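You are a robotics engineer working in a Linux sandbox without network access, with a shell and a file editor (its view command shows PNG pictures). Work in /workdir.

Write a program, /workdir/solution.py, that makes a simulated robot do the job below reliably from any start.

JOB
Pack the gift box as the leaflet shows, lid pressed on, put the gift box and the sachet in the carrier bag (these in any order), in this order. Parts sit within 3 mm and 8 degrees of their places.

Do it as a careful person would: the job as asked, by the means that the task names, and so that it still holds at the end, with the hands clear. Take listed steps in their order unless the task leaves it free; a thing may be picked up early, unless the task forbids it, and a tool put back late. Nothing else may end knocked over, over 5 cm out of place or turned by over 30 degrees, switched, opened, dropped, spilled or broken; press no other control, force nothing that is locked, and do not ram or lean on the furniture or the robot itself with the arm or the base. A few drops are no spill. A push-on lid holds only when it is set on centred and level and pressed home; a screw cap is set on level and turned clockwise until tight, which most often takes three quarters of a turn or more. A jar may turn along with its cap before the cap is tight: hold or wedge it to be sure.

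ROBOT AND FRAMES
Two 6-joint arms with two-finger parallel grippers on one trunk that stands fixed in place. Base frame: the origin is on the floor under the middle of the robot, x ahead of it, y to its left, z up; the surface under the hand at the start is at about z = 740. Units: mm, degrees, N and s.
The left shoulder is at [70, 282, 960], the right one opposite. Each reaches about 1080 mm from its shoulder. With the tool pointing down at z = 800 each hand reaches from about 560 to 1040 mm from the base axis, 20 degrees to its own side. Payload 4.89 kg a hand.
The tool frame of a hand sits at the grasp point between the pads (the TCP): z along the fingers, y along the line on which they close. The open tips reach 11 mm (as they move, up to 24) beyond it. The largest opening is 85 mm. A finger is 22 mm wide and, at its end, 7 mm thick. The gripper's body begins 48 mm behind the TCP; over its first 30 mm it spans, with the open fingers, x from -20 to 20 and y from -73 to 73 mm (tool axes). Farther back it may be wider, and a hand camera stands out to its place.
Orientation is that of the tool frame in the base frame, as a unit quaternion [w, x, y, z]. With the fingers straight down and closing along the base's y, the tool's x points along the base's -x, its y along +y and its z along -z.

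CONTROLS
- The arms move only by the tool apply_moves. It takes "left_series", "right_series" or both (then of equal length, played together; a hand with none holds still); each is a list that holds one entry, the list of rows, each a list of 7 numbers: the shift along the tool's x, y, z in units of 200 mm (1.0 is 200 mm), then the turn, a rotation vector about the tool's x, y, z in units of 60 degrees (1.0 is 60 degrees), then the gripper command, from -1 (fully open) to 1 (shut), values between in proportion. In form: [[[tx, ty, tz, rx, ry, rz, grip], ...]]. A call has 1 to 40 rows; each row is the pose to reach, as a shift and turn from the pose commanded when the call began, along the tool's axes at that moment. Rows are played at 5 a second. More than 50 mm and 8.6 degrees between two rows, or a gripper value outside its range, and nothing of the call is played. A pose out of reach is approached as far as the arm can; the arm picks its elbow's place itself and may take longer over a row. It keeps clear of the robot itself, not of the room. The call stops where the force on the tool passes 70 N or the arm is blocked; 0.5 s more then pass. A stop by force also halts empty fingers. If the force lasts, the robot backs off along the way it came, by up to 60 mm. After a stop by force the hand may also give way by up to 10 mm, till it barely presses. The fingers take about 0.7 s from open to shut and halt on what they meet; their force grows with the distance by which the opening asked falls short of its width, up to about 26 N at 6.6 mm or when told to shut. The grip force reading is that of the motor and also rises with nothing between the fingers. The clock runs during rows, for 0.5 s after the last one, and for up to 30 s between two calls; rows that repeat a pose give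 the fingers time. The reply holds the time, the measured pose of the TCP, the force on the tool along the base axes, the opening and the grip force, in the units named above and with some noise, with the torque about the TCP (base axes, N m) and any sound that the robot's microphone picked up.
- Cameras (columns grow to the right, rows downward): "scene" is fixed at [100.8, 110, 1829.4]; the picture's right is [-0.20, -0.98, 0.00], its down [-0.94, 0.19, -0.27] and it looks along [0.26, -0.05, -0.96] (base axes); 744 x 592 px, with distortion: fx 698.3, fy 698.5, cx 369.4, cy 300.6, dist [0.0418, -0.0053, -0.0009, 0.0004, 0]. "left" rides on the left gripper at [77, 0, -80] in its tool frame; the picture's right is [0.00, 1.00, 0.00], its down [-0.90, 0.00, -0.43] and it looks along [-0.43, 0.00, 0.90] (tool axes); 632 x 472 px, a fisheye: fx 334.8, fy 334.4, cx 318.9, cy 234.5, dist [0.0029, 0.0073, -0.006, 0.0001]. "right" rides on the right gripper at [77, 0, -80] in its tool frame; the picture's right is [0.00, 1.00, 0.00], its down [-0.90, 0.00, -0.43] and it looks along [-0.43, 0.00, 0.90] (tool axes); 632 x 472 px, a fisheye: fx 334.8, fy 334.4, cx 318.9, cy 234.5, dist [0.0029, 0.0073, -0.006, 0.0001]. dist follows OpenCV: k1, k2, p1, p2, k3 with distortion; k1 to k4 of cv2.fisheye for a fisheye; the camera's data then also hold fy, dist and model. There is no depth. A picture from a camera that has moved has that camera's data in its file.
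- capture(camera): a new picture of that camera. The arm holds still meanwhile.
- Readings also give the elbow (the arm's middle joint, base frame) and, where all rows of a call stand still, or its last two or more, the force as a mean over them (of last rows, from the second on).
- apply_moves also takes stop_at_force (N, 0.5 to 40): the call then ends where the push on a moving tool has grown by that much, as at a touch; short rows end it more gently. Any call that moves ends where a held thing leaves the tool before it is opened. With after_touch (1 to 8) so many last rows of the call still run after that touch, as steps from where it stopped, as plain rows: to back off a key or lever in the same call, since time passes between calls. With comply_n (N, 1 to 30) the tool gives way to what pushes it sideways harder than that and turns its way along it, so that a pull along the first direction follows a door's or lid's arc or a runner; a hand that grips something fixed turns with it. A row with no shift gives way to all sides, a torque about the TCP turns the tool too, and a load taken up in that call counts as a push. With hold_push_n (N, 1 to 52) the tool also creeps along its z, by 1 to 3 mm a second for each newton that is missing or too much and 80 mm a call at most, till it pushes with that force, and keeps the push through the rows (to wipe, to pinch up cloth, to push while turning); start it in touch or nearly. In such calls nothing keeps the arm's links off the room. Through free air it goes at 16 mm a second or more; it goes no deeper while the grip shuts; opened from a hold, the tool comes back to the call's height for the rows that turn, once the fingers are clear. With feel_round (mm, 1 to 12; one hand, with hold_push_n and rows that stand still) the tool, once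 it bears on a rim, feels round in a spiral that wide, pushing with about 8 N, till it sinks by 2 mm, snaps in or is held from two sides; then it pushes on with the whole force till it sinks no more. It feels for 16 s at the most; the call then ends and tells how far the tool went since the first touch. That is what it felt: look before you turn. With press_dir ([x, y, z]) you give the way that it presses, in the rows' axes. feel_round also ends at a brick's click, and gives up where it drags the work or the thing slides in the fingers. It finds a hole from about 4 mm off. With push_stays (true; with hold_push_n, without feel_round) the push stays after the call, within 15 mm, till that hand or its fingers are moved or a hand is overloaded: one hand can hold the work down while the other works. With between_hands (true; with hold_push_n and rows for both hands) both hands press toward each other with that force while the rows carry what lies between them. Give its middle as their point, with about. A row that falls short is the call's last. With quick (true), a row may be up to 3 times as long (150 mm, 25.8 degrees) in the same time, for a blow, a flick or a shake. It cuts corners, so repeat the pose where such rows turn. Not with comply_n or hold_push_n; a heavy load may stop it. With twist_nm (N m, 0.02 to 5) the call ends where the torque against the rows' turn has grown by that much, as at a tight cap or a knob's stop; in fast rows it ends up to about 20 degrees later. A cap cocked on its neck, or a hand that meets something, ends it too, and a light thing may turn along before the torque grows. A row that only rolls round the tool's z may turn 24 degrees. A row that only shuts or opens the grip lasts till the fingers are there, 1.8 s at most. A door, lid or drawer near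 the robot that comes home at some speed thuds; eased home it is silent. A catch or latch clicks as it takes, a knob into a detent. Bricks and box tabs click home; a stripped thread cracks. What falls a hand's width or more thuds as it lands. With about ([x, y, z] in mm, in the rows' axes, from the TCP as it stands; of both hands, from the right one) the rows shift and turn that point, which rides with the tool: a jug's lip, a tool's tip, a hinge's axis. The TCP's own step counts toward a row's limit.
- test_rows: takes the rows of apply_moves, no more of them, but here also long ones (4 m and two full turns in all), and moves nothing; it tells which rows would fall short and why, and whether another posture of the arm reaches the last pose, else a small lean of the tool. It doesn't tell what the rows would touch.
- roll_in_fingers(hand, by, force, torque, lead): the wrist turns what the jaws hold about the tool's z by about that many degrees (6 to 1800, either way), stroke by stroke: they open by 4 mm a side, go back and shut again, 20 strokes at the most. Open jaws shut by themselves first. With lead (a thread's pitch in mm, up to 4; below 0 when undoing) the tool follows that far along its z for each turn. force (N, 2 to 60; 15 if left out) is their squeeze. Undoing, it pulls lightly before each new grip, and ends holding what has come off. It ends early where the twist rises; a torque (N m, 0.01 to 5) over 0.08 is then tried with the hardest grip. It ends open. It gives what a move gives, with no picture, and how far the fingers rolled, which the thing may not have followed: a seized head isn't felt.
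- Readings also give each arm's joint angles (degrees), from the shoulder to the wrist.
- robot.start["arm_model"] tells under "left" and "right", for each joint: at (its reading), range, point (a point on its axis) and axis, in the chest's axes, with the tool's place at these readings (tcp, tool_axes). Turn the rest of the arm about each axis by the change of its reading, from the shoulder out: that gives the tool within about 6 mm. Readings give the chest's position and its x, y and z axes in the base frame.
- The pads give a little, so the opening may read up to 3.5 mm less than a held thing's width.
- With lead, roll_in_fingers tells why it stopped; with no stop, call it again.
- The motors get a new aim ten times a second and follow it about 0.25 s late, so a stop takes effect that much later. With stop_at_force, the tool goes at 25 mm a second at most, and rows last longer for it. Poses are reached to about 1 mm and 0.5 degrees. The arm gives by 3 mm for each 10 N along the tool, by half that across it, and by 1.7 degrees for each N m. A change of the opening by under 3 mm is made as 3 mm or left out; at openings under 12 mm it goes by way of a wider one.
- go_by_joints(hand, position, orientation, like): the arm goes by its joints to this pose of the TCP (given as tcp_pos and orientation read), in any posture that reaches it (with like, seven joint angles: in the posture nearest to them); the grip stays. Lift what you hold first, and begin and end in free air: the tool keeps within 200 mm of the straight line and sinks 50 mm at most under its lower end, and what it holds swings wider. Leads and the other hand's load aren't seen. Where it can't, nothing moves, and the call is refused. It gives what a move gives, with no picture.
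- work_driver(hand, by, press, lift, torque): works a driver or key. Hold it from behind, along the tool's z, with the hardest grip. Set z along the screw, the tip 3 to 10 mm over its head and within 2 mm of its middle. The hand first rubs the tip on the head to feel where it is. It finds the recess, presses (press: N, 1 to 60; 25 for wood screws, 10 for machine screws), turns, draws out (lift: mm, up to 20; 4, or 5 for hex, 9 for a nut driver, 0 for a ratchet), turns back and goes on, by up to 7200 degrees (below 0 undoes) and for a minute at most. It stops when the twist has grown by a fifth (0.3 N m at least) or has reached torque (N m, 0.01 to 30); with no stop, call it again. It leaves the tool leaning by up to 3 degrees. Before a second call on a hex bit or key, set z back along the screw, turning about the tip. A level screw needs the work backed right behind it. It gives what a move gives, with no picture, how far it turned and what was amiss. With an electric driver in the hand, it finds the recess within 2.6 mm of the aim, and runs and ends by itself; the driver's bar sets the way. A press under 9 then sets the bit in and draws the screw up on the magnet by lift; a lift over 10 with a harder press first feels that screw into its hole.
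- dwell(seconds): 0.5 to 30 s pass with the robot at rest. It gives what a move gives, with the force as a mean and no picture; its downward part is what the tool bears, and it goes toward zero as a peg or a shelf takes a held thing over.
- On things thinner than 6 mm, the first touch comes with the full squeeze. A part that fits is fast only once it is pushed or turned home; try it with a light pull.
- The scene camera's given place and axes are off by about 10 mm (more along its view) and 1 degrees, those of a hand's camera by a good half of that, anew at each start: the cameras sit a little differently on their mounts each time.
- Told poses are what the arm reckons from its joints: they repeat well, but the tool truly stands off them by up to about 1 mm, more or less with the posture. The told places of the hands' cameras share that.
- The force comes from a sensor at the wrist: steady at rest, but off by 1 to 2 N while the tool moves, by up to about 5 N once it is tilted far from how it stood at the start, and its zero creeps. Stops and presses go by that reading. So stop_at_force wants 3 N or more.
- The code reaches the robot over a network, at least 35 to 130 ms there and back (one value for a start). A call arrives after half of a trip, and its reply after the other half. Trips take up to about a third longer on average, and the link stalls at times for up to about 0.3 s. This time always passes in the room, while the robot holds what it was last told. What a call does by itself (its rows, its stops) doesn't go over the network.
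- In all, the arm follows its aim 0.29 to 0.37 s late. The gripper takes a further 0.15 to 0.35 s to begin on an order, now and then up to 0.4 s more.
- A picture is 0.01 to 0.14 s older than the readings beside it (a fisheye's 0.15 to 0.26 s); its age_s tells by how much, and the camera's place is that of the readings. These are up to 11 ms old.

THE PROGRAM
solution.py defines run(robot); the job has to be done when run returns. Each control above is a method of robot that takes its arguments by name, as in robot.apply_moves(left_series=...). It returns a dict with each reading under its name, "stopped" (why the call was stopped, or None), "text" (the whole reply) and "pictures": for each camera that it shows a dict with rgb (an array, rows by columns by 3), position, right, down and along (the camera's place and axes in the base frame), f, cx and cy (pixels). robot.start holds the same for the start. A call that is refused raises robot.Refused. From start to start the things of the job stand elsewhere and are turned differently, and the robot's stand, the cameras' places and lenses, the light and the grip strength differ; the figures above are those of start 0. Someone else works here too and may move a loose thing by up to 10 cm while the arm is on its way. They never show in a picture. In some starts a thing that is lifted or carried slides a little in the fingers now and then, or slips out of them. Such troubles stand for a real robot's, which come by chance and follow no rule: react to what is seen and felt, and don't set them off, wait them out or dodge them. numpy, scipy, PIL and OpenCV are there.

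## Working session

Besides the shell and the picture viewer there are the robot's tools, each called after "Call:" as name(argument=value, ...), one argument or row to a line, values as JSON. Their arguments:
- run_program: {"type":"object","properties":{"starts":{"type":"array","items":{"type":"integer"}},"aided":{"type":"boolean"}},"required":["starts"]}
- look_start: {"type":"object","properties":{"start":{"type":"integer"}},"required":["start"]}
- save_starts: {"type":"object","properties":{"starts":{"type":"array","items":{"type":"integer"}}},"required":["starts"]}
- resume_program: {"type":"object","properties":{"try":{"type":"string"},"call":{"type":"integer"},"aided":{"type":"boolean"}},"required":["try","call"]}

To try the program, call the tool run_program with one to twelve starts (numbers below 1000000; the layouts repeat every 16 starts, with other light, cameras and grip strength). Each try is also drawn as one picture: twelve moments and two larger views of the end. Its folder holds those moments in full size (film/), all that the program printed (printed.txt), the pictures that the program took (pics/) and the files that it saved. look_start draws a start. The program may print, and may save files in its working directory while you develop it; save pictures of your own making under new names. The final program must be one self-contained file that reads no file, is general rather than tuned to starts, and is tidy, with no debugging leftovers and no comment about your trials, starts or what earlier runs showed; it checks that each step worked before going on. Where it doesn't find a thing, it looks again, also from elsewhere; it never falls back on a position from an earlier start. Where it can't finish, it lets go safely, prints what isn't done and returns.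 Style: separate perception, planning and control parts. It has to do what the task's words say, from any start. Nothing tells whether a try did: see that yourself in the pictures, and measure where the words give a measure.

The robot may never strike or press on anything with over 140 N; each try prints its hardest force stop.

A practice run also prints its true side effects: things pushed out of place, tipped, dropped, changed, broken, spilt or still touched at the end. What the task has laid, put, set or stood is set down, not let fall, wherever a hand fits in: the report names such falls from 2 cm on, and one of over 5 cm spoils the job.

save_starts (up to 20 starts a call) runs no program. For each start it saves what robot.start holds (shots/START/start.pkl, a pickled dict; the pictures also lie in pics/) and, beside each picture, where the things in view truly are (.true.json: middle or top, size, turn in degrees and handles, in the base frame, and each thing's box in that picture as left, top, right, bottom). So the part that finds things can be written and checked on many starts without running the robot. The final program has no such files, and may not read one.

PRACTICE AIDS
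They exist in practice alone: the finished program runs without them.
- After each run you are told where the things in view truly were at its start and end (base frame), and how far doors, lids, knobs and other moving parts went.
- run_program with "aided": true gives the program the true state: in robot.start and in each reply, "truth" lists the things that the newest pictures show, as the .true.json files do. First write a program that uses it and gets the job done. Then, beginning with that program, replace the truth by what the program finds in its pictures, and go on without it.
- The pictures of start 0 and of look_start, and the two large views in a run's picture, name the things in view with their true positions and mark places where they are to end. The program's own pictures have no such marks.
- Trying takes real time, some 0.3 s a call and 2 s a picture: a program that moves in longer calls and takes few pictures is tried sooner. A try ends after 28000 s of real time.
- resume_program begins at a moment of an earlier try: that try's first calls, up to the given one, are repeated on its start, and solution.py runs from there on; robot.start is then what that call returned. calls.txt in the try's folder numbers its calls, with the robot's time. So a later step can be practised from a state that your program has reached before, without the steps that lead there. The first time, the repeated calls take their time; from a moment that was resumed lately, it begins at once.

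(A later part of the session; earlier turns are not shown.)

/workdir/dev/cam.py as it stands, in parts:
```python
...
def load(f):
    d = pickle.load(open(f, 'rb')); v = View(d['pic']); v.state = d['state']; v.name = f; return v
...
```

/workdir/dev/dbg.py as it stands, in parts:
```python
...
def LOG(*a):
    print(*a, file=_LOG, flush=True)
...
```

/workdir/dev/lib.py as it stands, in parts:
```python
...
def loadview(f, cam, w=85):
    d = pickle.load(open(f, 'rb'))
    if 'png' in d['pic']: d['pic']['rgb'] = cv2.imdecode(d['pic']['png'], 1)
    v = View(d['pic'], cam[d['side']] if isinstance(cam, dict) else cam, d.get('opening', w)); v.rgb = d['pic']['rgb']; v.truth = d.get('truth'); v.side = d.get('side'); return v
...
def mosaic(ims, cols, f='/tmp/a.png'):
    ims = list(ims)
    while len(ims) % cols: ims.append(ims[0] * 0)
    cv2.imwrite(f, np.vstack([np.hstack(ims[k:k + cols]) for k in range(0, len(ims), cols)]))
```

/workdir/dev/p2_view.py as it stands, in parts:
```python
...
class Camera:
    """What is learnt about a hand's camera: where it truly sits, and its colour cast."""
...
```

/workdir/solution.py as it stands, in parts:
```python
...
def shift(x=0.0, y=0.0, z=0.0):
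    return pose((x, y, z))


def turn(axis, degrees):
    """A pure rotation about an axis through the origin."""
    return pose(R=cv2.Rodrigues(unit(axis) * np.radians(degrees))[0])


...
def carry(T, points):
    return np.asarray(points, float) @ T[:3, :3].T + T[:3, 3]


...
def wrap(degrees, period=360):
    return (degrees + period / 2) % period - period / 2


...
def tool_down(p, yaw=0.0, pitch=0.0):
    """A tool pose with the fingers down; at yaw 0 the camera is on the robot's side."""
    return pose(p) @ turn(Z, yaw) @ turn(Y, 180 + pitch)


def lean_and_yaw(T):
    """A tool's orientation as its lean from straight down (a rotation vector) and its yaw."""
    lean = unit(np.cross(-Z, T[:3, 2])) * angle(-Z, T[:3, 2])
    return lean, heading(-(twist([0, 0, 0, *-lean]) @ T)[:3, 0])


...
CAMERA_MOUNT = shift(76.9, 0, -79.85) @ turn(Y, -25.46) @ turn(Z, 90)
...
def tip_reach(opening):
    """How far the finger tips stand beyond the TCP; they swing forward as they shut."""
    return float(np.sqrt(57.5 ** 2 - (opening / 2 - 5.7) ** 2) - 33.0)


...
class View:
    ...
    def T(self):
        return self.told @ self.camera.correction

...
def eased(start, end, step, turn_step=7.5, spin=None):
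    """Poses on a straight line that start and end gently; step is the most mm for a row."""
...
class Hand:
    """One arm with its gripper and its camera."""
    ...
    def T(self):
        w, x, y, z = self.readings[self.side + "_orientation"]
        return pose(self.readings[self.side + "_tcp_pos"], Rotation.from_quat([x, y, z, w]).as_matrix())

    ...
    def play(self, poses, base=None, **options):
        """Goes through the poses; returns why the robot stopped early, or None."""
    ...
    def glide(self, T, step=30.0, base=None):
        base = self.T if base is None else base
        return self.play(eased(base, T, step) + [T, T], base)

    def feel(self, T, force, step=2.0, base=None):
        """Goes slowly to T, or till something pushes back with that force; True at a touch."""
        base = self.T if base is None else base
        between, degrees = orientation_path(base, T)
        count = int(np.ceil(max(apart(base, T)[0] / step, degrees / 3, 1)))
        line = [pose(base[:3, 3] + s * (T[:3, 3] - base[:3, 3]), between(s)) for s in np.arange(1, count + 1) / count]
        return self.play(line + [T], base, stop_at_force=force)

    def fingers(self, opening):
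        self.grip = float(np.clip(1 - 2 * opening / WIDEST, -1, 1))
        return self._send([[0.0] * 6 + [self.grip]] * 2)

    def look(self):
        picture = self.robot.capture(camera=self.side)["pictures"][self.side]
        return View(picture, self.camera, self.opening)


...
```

```bash
cd /workdir; tail -52 runs/007_start3/log.txt | cut -c1-200; cat > /tmp/t2.py <<'E'
exec(open('/workdir/dev/lib.py').read())
ims=[]
for f in sorted(glob.glob(sys.argv[1]+'/v*.pkl'))[int(sys.argv[2]):][:int(sys.argv[3]) if len(sys.argv)>3 else 6]:
    v=loadview(f,Camera()); im=v.rgb[...,::-1].copy(); cv2.putText(im,f[-7:-4],(60,30),0,1,(0,255,0),2); ims.append(im)
mosaic(ims,3)
E
python3 /tmp/t2.py runs/007_start3 -6
```

```text
#8 t350.6 right {'seconds': 1} [602.3, -102.5, 794.8] F [0.5, -0.1, 0.3] w 58.5 21.6  
#9 t352.7 right  [602.6, -103.4, 824.4] F [0.2, 0.5, -2.4] w 58.5 21.8  
#10 t354.3 right {'seconds': 1} [602.7, -103.4, 824.4] F [0.2, 0.4, -2.4] w 58.5 21.7  
#11 capture right
#12 t360.4 right  [532.7, -489.3, 1000.3] F [0.0, 0.4, -2.1] w 58.5 21.6  
#13 t364.1 right  [531.5, -488.6, 880.0] F [-0.1, 0.5, -2.0] w 58.5 22.1  
#14 t369.8 right {'stop_at_force': 5} [530.5, -488.5, 789.1] F [0.2, 0.5, -1.4] w 58.5 21.8 stopped in row 26 (right hand): the force on the tool changed by as much as was asked; the commanded pose no
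#15 t371.3 right  [530.4, -488.4, 789.1] F [-0.4, 0.1, 0.0] w 65.1 0.2  
#16 t373.4 right  [530.3, -488.4, 821.1] F [0.2, -0.3, 0.0] w 65.1 0.1  
#17 t375.4 right  [530.3, -488.4, 821.1] F [0.3, -0.3, -0.1] w 0.0 18.0  
#18 capture right
#19 t378.2 right  [530.4, -471.8, 869.7] F [-0.4, -0.2, -0.2] w 0.0 17.7  
#20 t380.1 right  [531.2, -472.1, 890.4] F [-0.2, 0.0, -0.1] w 0.0 18.0  
#21 t381.7 right  [531.2, -471.8, 904.7] F [-0.5, -0.4, 0.1] w 0.0 17.8  
#22 t383.4 right  [531.2, -471.7, 919.9] F [0.2, 0.0, 0.2] w 0.0 17.5  
#23 t385.2 right  [530.7, -472.2, 935.2] F [-0.4, 1.0, 0.4] w 0.0 17.5  
#24 t388.7 right  [531.3, -472.3, 860.6] F [-0.2, 0.3, 0.8] w 0.0 17.6  
#25 t390.1 right  [533.8, -472.6, 869.4] F [-0.8, 0.5, 0.7] w 0.0 18.2  
#26 t392.0 right  [534.2, -471.4, 890.1] F [0.5, 0.0, -0.4] w 0.0 17.6  
#27 t393.7 right  [534.5, -471.6, 905.3] F [-0.1, 0.0, -0.3] w 0.0 17.8  
#28 t395.4 right  [533.5, -472.3, 919.7] F [-0.3, -0.1, 0.3] w 0.0 17.3  
#29 t397.1 right  [534.4, -471.9, 935.2] F [0.4, -0.5, 0.1] w 0.0 17.6  
#30 t400.5 right  [530.6, -471.8, 859.9] F [-0.3, 0.3, 0.0] w 0.0 18.0  
#31 t402.0 right  [537.4, -472.7, 870.0] F [0.0, 0.0, -0.2] w 0.0 17.7  
#32 t403.8 right  [536.7, -471.6, 889.6] F [-0.1, 0.1, -0.1] w 0.0 17.8  
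#33 t405.5 right  [536.8, -471.8, 905.9] F [0.2, 0.3, 0.1] w 0.0 17.8  
#34 t407.2 right  [536.7, -472.5, 919.2] F [0.1, 0.3, 0.2] w 0.0 18.2  
#35 t408.8 right  [537.6, -472.0, 935.0] F [-0.6, -0.1, -0.3] w 0.0 17.4  
#36 t412.3 right  [531.3, -471.5, 859.7] F [0.0, 0.1, 0.8] w 0.0 17.7  
#37 t417.8 right  [531.0, -472.4, 1000.5] F [-0.5, 0.3, -0.4] w 0.0 18.2  
#38 capture right
#39 t419.8 right  [531.0, -472.4, 1000.5] F [-0.2, 0.4, -0.4] w 40.0 0.0  
#40 t426.2 right  [615.6, 174.8, 914.2] F [-0.2, 0.1, 0.1] w 40.0 0.1  
#41 capture right
sachet [ 0.89  1.12 -0.19 -0.02 -0.26 -0.04] 0.6316274509177328
#42 t430.2 right {'stop_at_force': 6} [613.6, 175.3, 855.4] F [0.2, 0.0, 0.2] w 40.0 0.0  
#43 t432.1 right  [613.6, 175.2, 855.4] F [0.7, 0.3, 0.9] w 2.2 16.7  
#44 t434.4 right  [614.2, 174.6, 894.8] F [-0.2, 0.3, -1.0] w 2.2 15.7  
#45 capture right
#46 t438.5 right  [552.6, -223.0, 999.9] F [-0.2, -0.1, 0.3] w 0.0 17.4 stopped in row 17 (right hand): the held thing left the tool; the commanded pose is now the measured one ['heard: thud', 'stoppe
#47 capture right
#48 t443.3 right  [531.1, -374.4, 912.7] F [-0.6, 0.4, 0.4] w 0.0 17.9  
#49 capture right
#50 t448.9 right {'stop_at_force': 3} [530.9, -374.2, 843.5] F [-0.1, -0.1, 0.5] w 0.0 17.9  
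#51 capture right
#52 t450.4 right  [530.9, -374.2, 843.5] F [-0.1, 0.1, 0.4] w 20.0 0.0  
#53 t453.3 right  [530.6, -373.6, 903.4] F [0.2, 0.1, 0.4] w 20.0 0.0  
#54 t455.6 right  [531.0, -373.5, 984.0] F [-0.7, 0.2, -0.4] w 20.0 0.1  
#55 t461.6 right  [531.3, -512.1, 1020.5] F [-1.3, 0.9, -0.5] w 20.0 0.1  
#56 t463.5 right  [531.3, -512.1, 1020.5] F [-1.0, 1.0, -0.6] w 85.1 0.0  
#57 capture right
real 170
```

View /tmp/a.png

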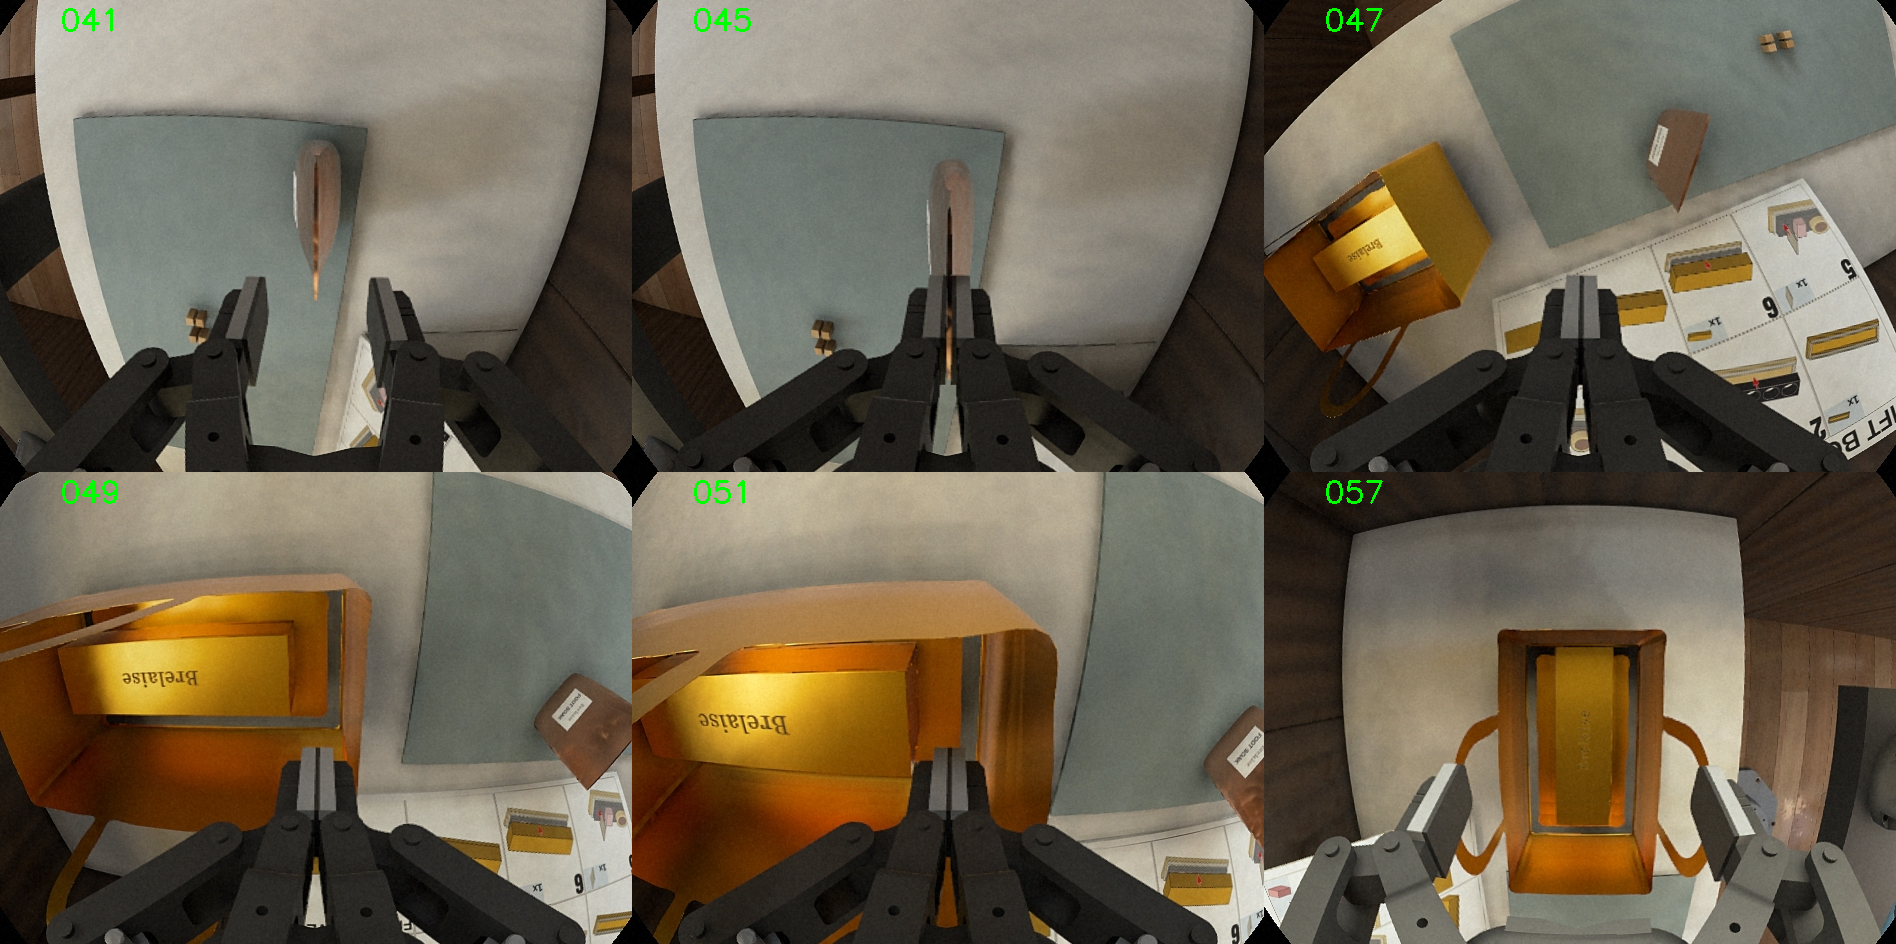

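```bash
cd /workdir
cat > dev/mech3.py <<'E'

def run(robot):
    rd = {k: v for k, v in robot.start.items() if k != 'pictures'}
    L, R = Hand(robot, 'left', rd), Hand(robot, 'right', rd)
    W, L.camera.correction, R.camera.correction = _pk.load(open('/workdir/runs/005_start3/state.pkl', 'rb'))
    L.camera.margin = R.camera.margin = 2
    def go(h, T, top=900):
        a = h.T.copy(); a[2, 3] = max(a[2, 3], top); b = T.copy(); b[2, 3] = max(T[2, 3], top)
        spin = lean_and_yaw(T)[1] - lean_and_yaw(a)[1]
        h.play(eased(h.T, a, 40) + eased(a, b, 45, spin=spin) + eased(b, T, 35) + [T, T])
    L.glide(tool_down((400, 300, 1000)))
    for depth in (10, 18, 28):
        t = [t for t in robot.capture(camera='left')['truth'] if t['name'] == 'sachet'][0]; LOG(t)
        G = tool_down((*t['centre'][:2], 841 - depth + tip_reach(4)), wrap(t['yaw'] + 90, 180) - 90)
        L.fingers(40); go(L, shift(z=60) @ G, 900)
        L.feel(G, 6, 4); L.fingers(0); L.glide(shift(z=10) @ G, 10); L.look()
        robot.dwell(seconds=8)
        for k in range(2):
            L.glide(shift(-100, 150, 10) @ G @ turn(Z, 60), 45); L.glide(shift(0, 0, 10) @ G, 45)
        L.look()
        L.feel(shift(z=-5) @ G, 3, 2); L.fingers(50); L.glide(shift(z=80) @ G)
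E
cat dev/p[0-6]*_*.py dev/mech3.py dev/dbg.py > solution.py
```

```text
(no output)
```

Call:
run_program(
  starts=[3],
  aided=true,
)

```text
start 3: the program ran to its end; ended at 115 s after 49 calls; force stops 0; side effects: none; picture: runs/008_start3/film.png
truly, at the start (base frame, mm): gift box middle [601.0, -104.0, 755.0], turned 83.0 degrees; black box insert middle [504.0, -123.0, 758.0], turned -92.0 degrees; mini face cream pot middle [388.0, 38.0, 766.0], turned 48.0 degrees; mini clay mask pot middle [530.0, 159.0, 766.0], turned 30.0 degrees; mini night cream pot middle [443.0, 99.0, 766.0], turned -102.0 degrees; pink guest soap middle [599.0, 65.0, 766.0], turned 64.0 degrees; small thank-you tag middle [503.0, 22.0, 766.0], turned -92.0 degrees; gold box lid middle [382.0, -151.0, 767.0], turned -102.0 degrees; carrier bag middle [531.0, -472.0, 802.0]; sachet middle [614.0, 175.0, 794.0], turned -86.0 degrees
truly, at the end (base frame, mm): gift box middle [601.0, -104.0, 755.0], turned 83.0 degrees; black box insert middle [504.0, -123.0, 758.0], turned -92.0 degrees; mini face cream pot middle [388.0, 38.0, 766.0], turned 48.0 degrees; mini clay mask pot middle [530.0, 159.0, 766.0], turned 30.0 degrees; mini night cream pot middle [443.0, 99.0, 766.0], turned -102.0 degrees; pink guest soap middle [599.0, 65.0, 766.0], turned 64.0 degrees; small thank-you tag middle [503.0, 22.0, 766.0], turned -92.0 degrees; gold box lid middle [382.0, -151.0, 767.0], turned -102.0 degrees; carrier bag middle [531.0, -472.0, 802.0]; sachet middle [590.0, 182.0, 794.0], turned -159.0 degrees; gift kit board middle [511.0, -33.0, 751.0], turned -92.0 degrees; gift box leaflet middle [766.0, -187.0, 873.0], turned -90.0 degrees; red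 tape gun middle [540.0, 577.0, 769.0], turned 10.0 degrees
```

```bash
cd /workdir; cat runs/008_start3/log.txt | cut -c1-170
```

```text
#1 t4.1 left  [399.5, 300.1, 1000.5] F [-0.6, -1.0, 1.4] w 85.1 0.2  
#2 capture left
{'name': 'sachet', 'centre': [614.0, 175.0, 794.0], 'size': [82.0, 34.0, 95.0], 'yaw': -86.0, 'tilt': 0, 'foot_top_z': [746.0, 841.0]}
#3 t6.0 left  [399.5, 300.0, 1000.5] F [-0.4, -0.7, 1.4] w 40.3 0.0  
#4 t11.1 left  [614.5, 174.9, 915.3] F [-0.6, -0.4, 0.9] w 40.3 0.0  
#5 t15.0 left {'stop_at_force': 6} [614.6, 175.2, 855.2] F [-0.7, -0.3, 1.6] w 40.3 0.0  
#6 t16.6 left  [614.6, 175.2, 855.2] F [-0.9, -0.1, 1.3] w 2.2 16.8  
#7 t18.1 left  [613.2, 174.9, 865.1] F [0.3, -0.4, -0.2] w 2.2 16.4  
#8 capture left
#9 t26.8 right {'seconds': 8} [541.5, -358.3, 1200.6] F [-0.3, 0.5, -0.7] w 85.1 0.0  
#10 t30.7 left  [514.8, 325.2, 865.4] F [0.2, -0.9, 0.4] w 2.2 16.1  
#11 t34.4 left  [614.3, 175.2, 865.1] F [-0.3, 0.1, -0.3] w 2.2 16.7  
#12 t38.1 left  [513.4, 324.8, 865.5] F [0.4, -1.2, 0.4] w 2.2 17.0  
#13 t41.1 left  [612.8, 176.1, 865.4] F [0.4, 0.1, 0.8] w 0.0 15.2 stopped in row 13 (left hand): the held thing left the tool; the commanded pose is now the measured one
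#14 capture left
#15 t42.9 left {'stop_at_force': 3} [613.2, 175.1, 858.6] F [0.8, -0.1, 1.0] w 0.0 15.6 stopped in row 6 (left hand): the force on the tool changed by as much as was aske
#16 t45.0 left  [613.3, 175.5, 858.5] F [0.4, -0.8, 1.1] w 50.3 0.1  
#17 t46.8 left  [614.4, 174.9, 935.9] F [0.1, -0.5, -0.3] w 50.3 0.0  
#18 capture left
{'name': 'sachet', 'centre': [590.0, 181.0, 794.0], 'size': [82.0, 34.0, 95.0], 'yaw': -159.0, 'tilt': 0, 'foot_top_z': [746.0, 841.0]}
#19 t48.5 left  [614.4, 174.9, 935.8] F [0.3, -0.5, -0.4] w 40.3 0.1  
#20 t53.0 left  [589.3, 181.1, 906.9] F [0.4, -0.4, 0.6] w 40.3 0.0  
#21 t56.9 left {'stop_at_force': 6} [590.4, 181.2, 847.8] F [0.3, -0.3, 1.8] w 40.3 0.1  
#22 t58.5 left  [590.4, 181.2, 847.6] F [0.2, -0.5, 1.6] w 2.2 16.8  
#23 t60.0 left  [590.4, 181.2, 857.2] F [-0.1, -0.5, -1.0] w 2.2 16.6  
#24 capture left
#25 t68.7 right {'seconds': 8} [541.5, -358.3, 1200.6] F [0.4, 0.6, -0.1] w 85.1 0.1  
#26 t70.5 left  [551.6, 236.4, 857.7] F [0.4, -0.7, 0.3] w 2.2 16.9  ['left hand out of reach, approached as far as the arm can: row 6 (row 6: joint 6 at its end (1 is at
#27 t72.6 left  [590.4, 181.2, 857.5] F [0.1, 0.2, 0.1] w 2.2 16.6  
#28 t74.5 left  [552.7, 236.5, 857.5] F [0.5, -0.1, 0.4] w 2.2 16.4  ['left hand out of reach, approached as far as the arm can: row 6 (row 6: joint 6 at its end (1 is at
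#29 t76.5 left  [590.3, 181.1, 857.8] F [-0.3, -0.4, -0.6] w 2.2 16.6  
#30 capture left
#31 t78.7 left {'stop_at_force': 3} [590.2, 180.4, 847.8] F [0.1, -0.6, 1.3] w 2.2 15.9 stopped in row 8 (left hand): the force on the tool changed by as much as was aske
#32 t80.6 left  [590.2, 180.6, 847.6] F [-0.5, -0.1, 0.6] w 50.0 0.1  
#33 t82.5 left  [589.7, 180.7, 927.5] F [0.1, -0.2, 0.3] w 50.0 0.1  
#34 capture left
{'name': 'sachet', 'centre': [590.0, 181.0, 794.0], 'size': [82.0, 34.0, 95.0], 'yaw': -159.0, 'tilt': 0, 'foot_top_z': [746.0, 841.0]}
#35 t84.0 left  [589.7, 180.7, 927.5] F [0.0, -0.2, 0.2] w 40.0 0.2  
#36 t85.7 left  [590.3, 181.5, 897.2] F [-0.2, 0.3, 1.1] w 40.0 0.2  
#37 t89.6 left {'stop_at_force': 6} [589.7, 181.2, 837.8] F [0.6, -0.5, 1.5] w 40.0 0.1  
#38 t91.2 left  [589.7, 181.2, 837.5] F [0.7, -0.5, 1.6] w 7.0 21.8  
#39 t92.7 left  [590.4, 180.6, 847.7] F [0.2, -0.3, -1.0] w 7.0 21.8  
#40 capture left
#41 t101.4 right {'seconds': 8} [541.5, -358.3, 1200.6] F [-0.6, 0.3, 0.5] w 85.1 0.1  
#42 t103.2 left  [552.3, 235.5, 847.3] F [1.3, -0.9, 0.3] w 7.0 22.0  ['left hand out of reach, approached as far as the arm can: row 6 (row 6: joint 6 at its end (1 is a
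#43 t105.3 left  [590.5, 181.5, 846.9] F [-0.1, -0.3, -0.3] w 7.0 22.1  
#44 t107.2 left  [553.2, 235.7, 847.2] F [0.5, -1.1, -0.2] w 7.0 21.6  ['left hand out of reach, approached as far as the arm can: row 6 (row 6: joint 6 at its end (1 is 
#45 t109.2 left  [589.8, 181.4, 847.9] F [0.2, 0.3, -0.3] w 7.0 21.6  
#46 capture left
#47 t111.4 left {'stop_at_force': 3} [590.2, 181.0, 837.5] F [0.0, 0.1, 0.3] w 7.0 21.7 stopped in row 7 (left hand): the force on the tool changed by as much as was aske
#48 t113.1 left  [590.2, 181.0, 837.5] F [-0.1, 0.0, 0.4] w 49.6 0.0  
#49 t114.9 left  [589.7, 181.0, 917.9] F [-0.2, -0.6, -0.4] w 49.6 0.1  
real 92
```

```bash
cd /workdir
cat > dev/survey.py <<'E'

def run(robot):
    rd = {k: v for k, v in robot.start.items() if k != 'pictures'}
    L, R = Hand(robot, 'left', rd), Hand(robot, 'right', rd)
    def go(h, T):
        spin = lean_and_yaw(T)[1] - lean_and_yaw(h.T)[1]
        h.play(eased(h.T, T, 48, 8, spin=spin) + [T, T])
    def at(x, y, yaw, pitch, z=1010):
        T = tool_down((0, 0, z), yaw, pitch); c = carry(T, CAMERA_MOUNT[:3, 3])
        return shift(x - c[0], y - c[1]) @ T
    for h, s in ((L, 1), (R, -1)):
        go(h, tool_down((min(h.T[0, 3], 380), h.T[1, 3], 1050)))
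        go(h, tool_down((330, 520 * s, 1050)))
    for T in [at(400, y, -90, 15) for y in (400, 260, 120, -20)] + [at(340, 0, 0, 10), at(330, 170, 0, -15), at(400, 40, 80, 5)]:
        go(L, T); L.look()
    go(L, tool_down((330, 520, 1050)))
    for T in [at(400, y, -90, 15) for y in (-440, -310, -180, 60)] + [at(340, 30, 0, 10), at(330, -120, 0, -15), at(400, -90, 80, 5)]:
        go(R, T); R.look()
E
cat dev/p[0-6]*_*.py dev/survey.py dev/dbg.py > solution.py
```

```text
(no output)
```

Call:
run_program(
  starts=[16,17,18,19,20,21,22,23],
  aided=true,
)

```text
start 16: the program ran to its end; ended at 65 s after 33 calls; force stops 0; side effects: none; picture: runs/009_start16/film.png
truly, at the start (base frame, mm): gift box middle [488.0, 34.0, 755.0], turned -88.0 degrees; black box insert middle [408.0, 32.0, 758.0], turned -88.0 degrees; mini face cream pot middle [375.0, 288.0, 766.0], turned 140.0 degrees; mini clay mask pot middle [403.0, 352.0, 766.0], turned -93.0 degrees; mini night cream pot middle [313.0, 206.0, 766.0], turned 148.0 degrees; pink guest soap middle [529.0, 174.0, 766.0], turned -165.0 degrees; small thank-you tag middle [398.0, 176.0, 766.0], turned -88.0 degrees; gold box lid middle [297.0, -2.0, 767.0], turned -78.0 degrees; carrier bag middle [431.0, -322.0, 802.0]; sachet middle [616.0, 324.0, 752.0], turned -113.0 degrees; lip balm leaflet middle [639.0, 75.0, 1480.0], turned -90.0 degrees; travel set leaflet middle [744.0, 75.0, 1480.0], turned -90.0 degrees
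truly, at the end (base frame, mm): gift box middle [488.0, 34.0, 755.0], turned -88.0 degrees; black box insert middle [408.0, 32.0, 758.0], turned -88.0 degrees; mini face cream pot middle [375.0, 288.0, 766.0], turned 140.0 degrees; mini clay mask pot middle [403.0, 352.0, 766.0], turned -93.0 degrees; mini night cream pot middle [313.0, 206.0, 766.0], turned 148.0 degrees; pink guest soap middle [529.0, 174.0, 766.0], turned -165.0 degrees; small thank-you tag middle [398.0, 176.0, 766.0], turned -88.0 degrees; gold box lid middle [297.0, -2.0, 767.0], turned -78.0 degrees; carrier bag middle [431.0, -322.0, 802.0]; sachet middle [616.0, 324.0, 752.0], turned -113.0 degrees; gift kit board middle [410.0, 122.0, 751.0], turned -88.0 degrees; gift box leaflet middle [667.0, -30.0, 873.0], turned -91.0 degrees; red tape gun middle [440.0, 727.0, 769.0], turned 10.0 degrees

start 17: the program ran to its end; ended at 65 s after 33 calls; force stops 0; side effects: none; picture: runs/009_start17/film.png
truly, at the start (base frame, mm): gift box middle [532.0, 3.0, 755.0], turned -89.0 degrees; black box insert middle [461.0, -62.0, 758.0], turned 90.0 degrees; mini face cream pot middle [367.0, 268.0, 766.0], turned 140.0 degrees; mini clay mask pot middle [325.0, 169.0, 766.0], turned 8.0 degrees; mini night cream pot middle [554.0, 165.0, 766.0], turned 36.0 degrees; pink guest soap middle [391.0, 84.0, 766.0], turned -153.0 degrees; small thank-you tag middle [445.0, 146.0, 766.0], turned -89.0 degrees; gold box lid middle [349.0, -65.0, 767.0], turned 82.0 degrees; carrier bag middle [481.0, -372.0, 802.0]; sachet middle [657.0, 294.0, 752.0], turned -105.0 degrees; lip balm leaflet middle [689.0, 25.0, 1480.0], turned -90.0 degrees; gift box leaflet middle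 [717.0, -49.0, 873.0], turned -91.0 degrees
truly, at the end (base frame, mm): gift box middle [532.0, 3.0, 755.0], turned -89.0 degrees; black box insert middle [461.0, -62.0, 758.0], turned 90.0 degrees; mini face cream pot middle [367.0, 268.0, 766.0], turned 140.0 degrees; mini clay mask pot middle [325.0, 169.0, 766.0], turned 8.0 degrees; mini night cream pot middle [554.0, 165.0, 766.0], turned 36.0 degrees; pink guest soap middle [391.0, 84.0, 766.0], turned -153.0 degrees; small thank-you tag middle [445.0, 146.0, 766.0], turned -89.0 degrees; gold box lid middle [349.0, -65.0, 767.0], turned 82.0 degrees; carrier bag middle [481.0, -372.0, 802.0]; sachet middle [657.0, 294.0, 752.0], turned -105.0 degrees; gift kit board middle [456.0, 91.0, 751.0], turned -89.0 degrees; gift box leaflet middle [717.0, -49.0, 873.0], turned -91.0 degrees; red tape gun middle [490.0, 677.0, 769.0], turned 10.0 degrees

start 18: the program ran to its end; ended at 68 s after 33 calls; force stops 0; side effects: none; picture: runs/009_start18/film.png
truly, at the start (base frame, mm): gift box middle [613.0, -43.0, 755.0], turned -96.0 degrees; black box insert middle [511.0, 18.0, 758.0], turned -90.0 degrees; mini face cream pot middle [588.0, 379.0, 764.0], turned -148.0 degrees; mini clay mask pot middle [368.0, 152.0, 763.0], turned 99.0 degrees; mini night cream pot middle [438.0, 256.0, 766.0], turned 146.0 degrees; pink guest soap middle [387.0, 279.0, 766.0], turned -155.0 degrees; small thank-you tag middle [506.0, 163.0, 766.0], turned -90.0 degrees; gold box lid middle [428.0, 18.0, 767.0], turned -90.0 degrees; carrier bag middle [531.0, -322.0, 802.0]; sachet middle [620.0, 245.0, 794.0], turned 61.0 degrees
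truly, at the end (base frame, mm): gift box middle [613.0, -43.0, 755.0], turned -96.0 degrees; black box insert middle [511.0, 18.0, 758.0], turned -90.0 degrees; mini face cream pot middle [588.0, 379.0, 764.0], turned -148.0 degrees; mini clay mask pot middle [368.0, 152.0, 763.0], turned 99.0 degrees; mini night cream pot middle [438.0, 256.0, 766.0], turned 146.0 degrees; pink guest soap middle [387.0, 279.0, 766.0], turned -155.0 degrees; small thank-you tag middle [506.0, 163.0, 766.0], turned -90.0 degrees; gold box lid middle [428.0, 18.0, 767.0], turned -90.0 degrees; carrier bag middle [531.0, -322.0, 802.0]; sachet middle [620.0, 245.0, 794.0], turned 61.0 degrees; gift kit board middle [516.0, 108.0, 751.0], turned -90.0 degrees; gift box leaflet middle [767.0, -22.0, 873.0], turned -90.0 degrees; red tape gun middle [540.0, 727.0, 769.0], turned 10.0 degrees

start 19: the program ran to its end; ended at 66 s after 33 calls; force stops 0; side effects: none; picture: runs/009_start19/film.png
truly, at the start (base frame, mm): gift box middle [601.0, -104.0, 755.0], turned 83.0 degrees; black box insert middle [504.0, -123.0, 758.0], turned -92.0 degrees; mini face cream pot middle [388.0, 38.0, 766.0], turned 48.0 degrees; mini clay mask pot middle [530.0, 159.0, 766.0], turned 30.0 degrees; mini night cream pot middle [443.0, 99.0, 766.0], turned -102.0 degrees; pink guest soap middle [599.0, 65.0, 766.0], turned 64.0 degrees; small thank-you tag middle [503.0, 22.0, 766.0], turned -92.0 degrees; gold box lid middle [382.0, -151.0, 767.0], turned -102.0 degrees; carrier bag middle [531.0, -472.0, 802.0]; sachet middle [614.0, 175.0, 794.0], turned -86.0 degrees; lip balm leaflet middle [739.0, -75.0, 1480.0], turned -90.0 degrees
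truly, at the end (base frame, mm): gift box middle [601.0, -104.0, 755.0], turned 83.0 degrees; black box insert middle [504.0, -123.0, 758.0], turned -92.0 degrees; mini face cream pot middle [388.0, 38.0, 766.0], turned 48.0 degrees; mini clay mask pot middle [530.0, 159.0, 766.0], turned 30.0 degrees; mini night cream pot middle [443.0, 99.0, 766.0], turned -102.0 degrees; pink guest soap middle [599.0, 65.0, 766.0], turned 64.0 degrees; small thank-you tag middle [503.0, 22.0, 766.0], turned -92.0 degrees; gold box lid middle [382.0, -151.0, 767.0], turned -102.0 degrees; carrier bag middle [531.0, -472.0, 802.0]; sachet middle [614.0, 175.0, 794.0], turned -86.0 degrees; gift kit board middle [511.0, -33.0, 751.0], turned -92.0 degrees; red tape gun middle [540.0, 577.0, 769.0], turned 10.0 degrees; gift box leaflet middle [766.0, -187.0, 873.0], turned -90.0 degrees; white carton right bottom flap middle [439.0, 808.0, 744.0], turned to -0.0 degrees (shut 90.0, open 0.0)
truly, parts that move: white carton right bottom flap turns from 90 (shut) to 0 (open) degrees: -0 at the start, -0 to -0 on the way, -0 at the end

start 20: the program ran to its end; ended at 67 s after 33 calls; force stops 0; side effects: none; picture: runs/009_start20/film.png
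truly, at the start (base frame, mm): gift box middle [542.0, -48.0, 755.0], turned -90.0 degrees; black box insert middle [457.0, -72.0, 758.0], turned 82.0 degrees; mini face cream pot middle [323.0, 246.0, 763.0], turned 156.0 degrees; mini clay mask pot middle [554.0, 89.0, 766.0], turned 160.0 degrees; mini night cream pot middle [484.0, 159.0, 766.0], turned -98.0 degrees; pink guest soap middle [475.0, 44.0, 766.0], turned 117.0 degrees; small thank-you tag middle [457.0, 97.0, 766.0], turned -90.0 degrees; gold box lid middle [336.0, -126.0, 766.0], turned 82.0 degrees; carrier bag middle [481.0, -372.0, 802.0]; sachet middle [512.0, 254.0, 794.0], turned 148.0 degrees; lip balm leaflet middle [689.0, 25.0, 1480.0], turned -90.0 degrees
truly, at the end (base frame, mm): gift box middle [542.0, -48.0, 755.0], turned -90.0 degrees; black box insert middle [457.0, -72.0, 758.0], turned 82.0 degrees; mini face cream pot middle [323.0, 246.0, 763.0], turned 156.0 degrees; mini clay mask pot middle [554.0, 89.0, 766.0], turned 160.0 degrees; mini night cream pot middle [484.0, 159.0, 766.0], turned -98.0 degrees; pink guest soap middle [475.0, 44.0, 766.0], turned 117.0 degrees; small thank-you tag middle [457.0, 97.0, 766.0], turned -90.0 degrees; gold box lid middle [336.0, -126.0, 766.0], turned 82.0 degrees; carrier bag middle [481.0, -372.0, 802.0]; sachet middle [512.0, 254.0, 794.0], turned 148.0 degrees; gift kit board middle [467.0, 42.0, 751.0], turned -90.0 degrees; gift box leaflet middle [717.0, -72.0, 873.0], turned -90.0 degrees; red tape gun middle [490.0, 677.0, 769.0], turned 10.0 degrees

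start 21: the program ran to its end; ended at 66 s after 33 calls; force stops 0; side effects: none; picture: runs/009_start21/film.png
truly, at the start (base frame, mm): gift box middle [497.0, 5.0, 755.0], turned 81.0 degrees; black box insert middle [388.0, -39.0, 758.0], turned -93.0 degrees; mini face cream pot middle [334.0, 337.0, 760.0], turned -135.0 degrees; mini clay mask pot middle [518.0, 175.0, 766.0], turned 166.0 degrees; mini night cream pot middle [284.0, 253.0, 766.0], turned -40.0 degrees; pink guest soap middle [536.0, 300.0, 766.0], turned -108.0 degrees; small thank-you tag middle [390.0, 106.0, 766.0], turned -93.0 degrees; gold box lid middle [286.0, -127.0, 767.0], turned -95.0 degrees; carrier bag middle [431.0, -372.0, 802.0]; sachet middle [424.0, 297.0, 794.0], turned 152.0 degrees; lip balm leaflet middle [639.0, 25.0, 1480.0], turned -90.0 degrees
truly, at the end (base frame, mm): gift box middle [497.0, 5.0, 755.0], turned 81.0 degrees; black box insert middle [388.0, -39.0, 758.0], turned -93.0 degrees; mini face cream pot middle [334.0, 337.0, 760.0], turned -135.0 degrees; mini clay mask pot middle [518.0, 175.0, 766.0], turned 166.0 degrees; mini night cream pot middle [284.0, 253.0, 766.0], turned -40.0 degrees; pink guest soap middle [536.0, 300.0, 766.0], turned -108.0 degrees; small thank-you tag middle [390.0, 106.0, 766.0], turned -93.0 degrees; gold box lid middle [286.0, -127.0, 767.0], turned -95.0 degrees; carrier bag middle [431.0, -372.0, 802.0]; sachet middle [424.0, 297.0, 794.0], turned 152.0 degrees; gift kit board middle [397.0, 50.0, 751.0], turned -93.0 degrees; gift box leaflet middle [675.0, -148.0, 873.0], turned -90.0 degrees; red tape gun middle [440.0, 677.0, 769.0], turned 10.0 degrees

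start 22: the program ran to its end; ended at 67 s after 33 calls; force stops 0; side effects: none; picture: runs/009_start22/film.png
truly, at the start (base frame, mm): gift box middle [535.0, 2.0, 755.0], turned -92.0 degrees; black box insert middle [455.0, 5.0, 758.0], turned -92.0 degrees; mini face cream pot middle [325.0, 274.0, 763.0], turned 98.0 degrees; mini clay mask pot middle [340.0, 153.0, 766.0], turned -61.0 degrees; mini night cream pot middle [520.0, 154.0, 766.0], turned -68.0 degrees; pink guest soap middle [397.0, 135.0, 766.0], turned 41.0 degrees; small thank-you tag middle [455.0, 150.0, 766.0], turned -92.0 degrees; gold box lid middle [372.0, 8.0, 767.0], turned -92.0 degrees; carrier bag middle [481.0, -322.0, 802.0]; sachet middle [518.0, 340.0, 794.0], turned -119.0 degrees; lip balm leaflet middle [689.0, 75.0, 1480.0], turned -90.0 degrees
truly, at the end (base frame, mm): gift box middle [535.0, 2.0, 755.0], turned -92.0 degrees; black box insert middle [455.0, 5.0, 758.0], turned -92.0 degrees; mini face cream pot middle [325.0, 274.0, 763.0], turned 98.0 degrees; mini clay mask pot middle [340.0, 153.0, 766.0], turned -61.0 degrees; mini night cream pot middle [520.0, 154.0, 766.0], turned -68.0 degrees; pink guest soap middle [397.0, 135.0, 766.0], turned 41.0 degrees; small thank-you tag middle [455.0, 150.0, 766.0], turned -92.0 degrees; gold box lid middle [372.0, 8.0, 767.0], turned -92.0 degrees; carrier bag middle [481.0, -322.0, 802.0]; sachet middle [518.0, 340.0, 794.0], turned -119.0 degrees; gift kit board middle [463.0, 95.0, 751.0], turned -92.0 degrees; gift box leaflet middle [724.0, -36.0, 873.0], turned -90.0 degrees; red tape gun middle [490.0, 727.0, 769.0], turned 10.0 degrees

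start 23: the program ran to its end; ended at 65 s after 33 calls; force stops 0; side effects: none; picture: runs/009_start23/film.png
truly, at the start (base frame, mm): gift box middle [533.0, 9.0, 755.0], turned 95.0 degrees; black box insert middle [465.0, -40.0, 758.0], turned -88.0 degrees; mini face cream pot middle [457.0, 285.0, 766.0], turned -119.0 degrees; mini clay mask pot middle [316.0, 257.0, 763.0], turned -148.0 degrees; mini night cream pot middle [385.0, 323.0, 763.0], turned 9.0 degrees; pink guest soap middle [350.0, 193.0, 766.0], turned -149.0 degrees; small thank-you tag middle [455.0, 104.0, 766.0], turned -88.0 degrees; gold box lid middle [365.0, -77.0, 767.0], turned 110.0 degrees; carrier bag middle [481.0, -372.0, 802.0]; sachet middle [574.0, 310.0, 794.0], turned -175.0 degrees
truly, at the end (base frame, mm): gift box middle [533.0, 9.0, 755.0], turned 95.0 degrees; black box insert middle [465.0, -40.0, 758.0], turned -88.0 degrees; mini face cream pot middle [457.0, 285.0, 766.0], turned -119.0 degrees; mini clay mask pot middle [316.0, 257.0, 763.0], turned -148.0 degrees; mini night cream pot middle [385.0, 323.0, 763.0], turned 9.0 degrees; pink guest soap middle [350.0, 193.0, 766.0], turned -149.0 degrees; small thank-you tag middle [455.0, 104.0, 766.0], turned -88.0 degrees; gold box lid middle [365.0, -77.0, 767.0], turned 110.0 degrees; carrier bag middle [481.0, -372.0, 802.0]; sachet middle [574.0, 310.0, 794.0], turned -175.0 degrees; gift kit board middle [467.0, 50.0, 751.0], turned -88.0 degrees; gift box leaflet middle [723.0, -54.0, 873.0], turned -91.0 degrees; red tape gun middle [490.0, 677.0, 769.0], turned 10.0 degrees
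```

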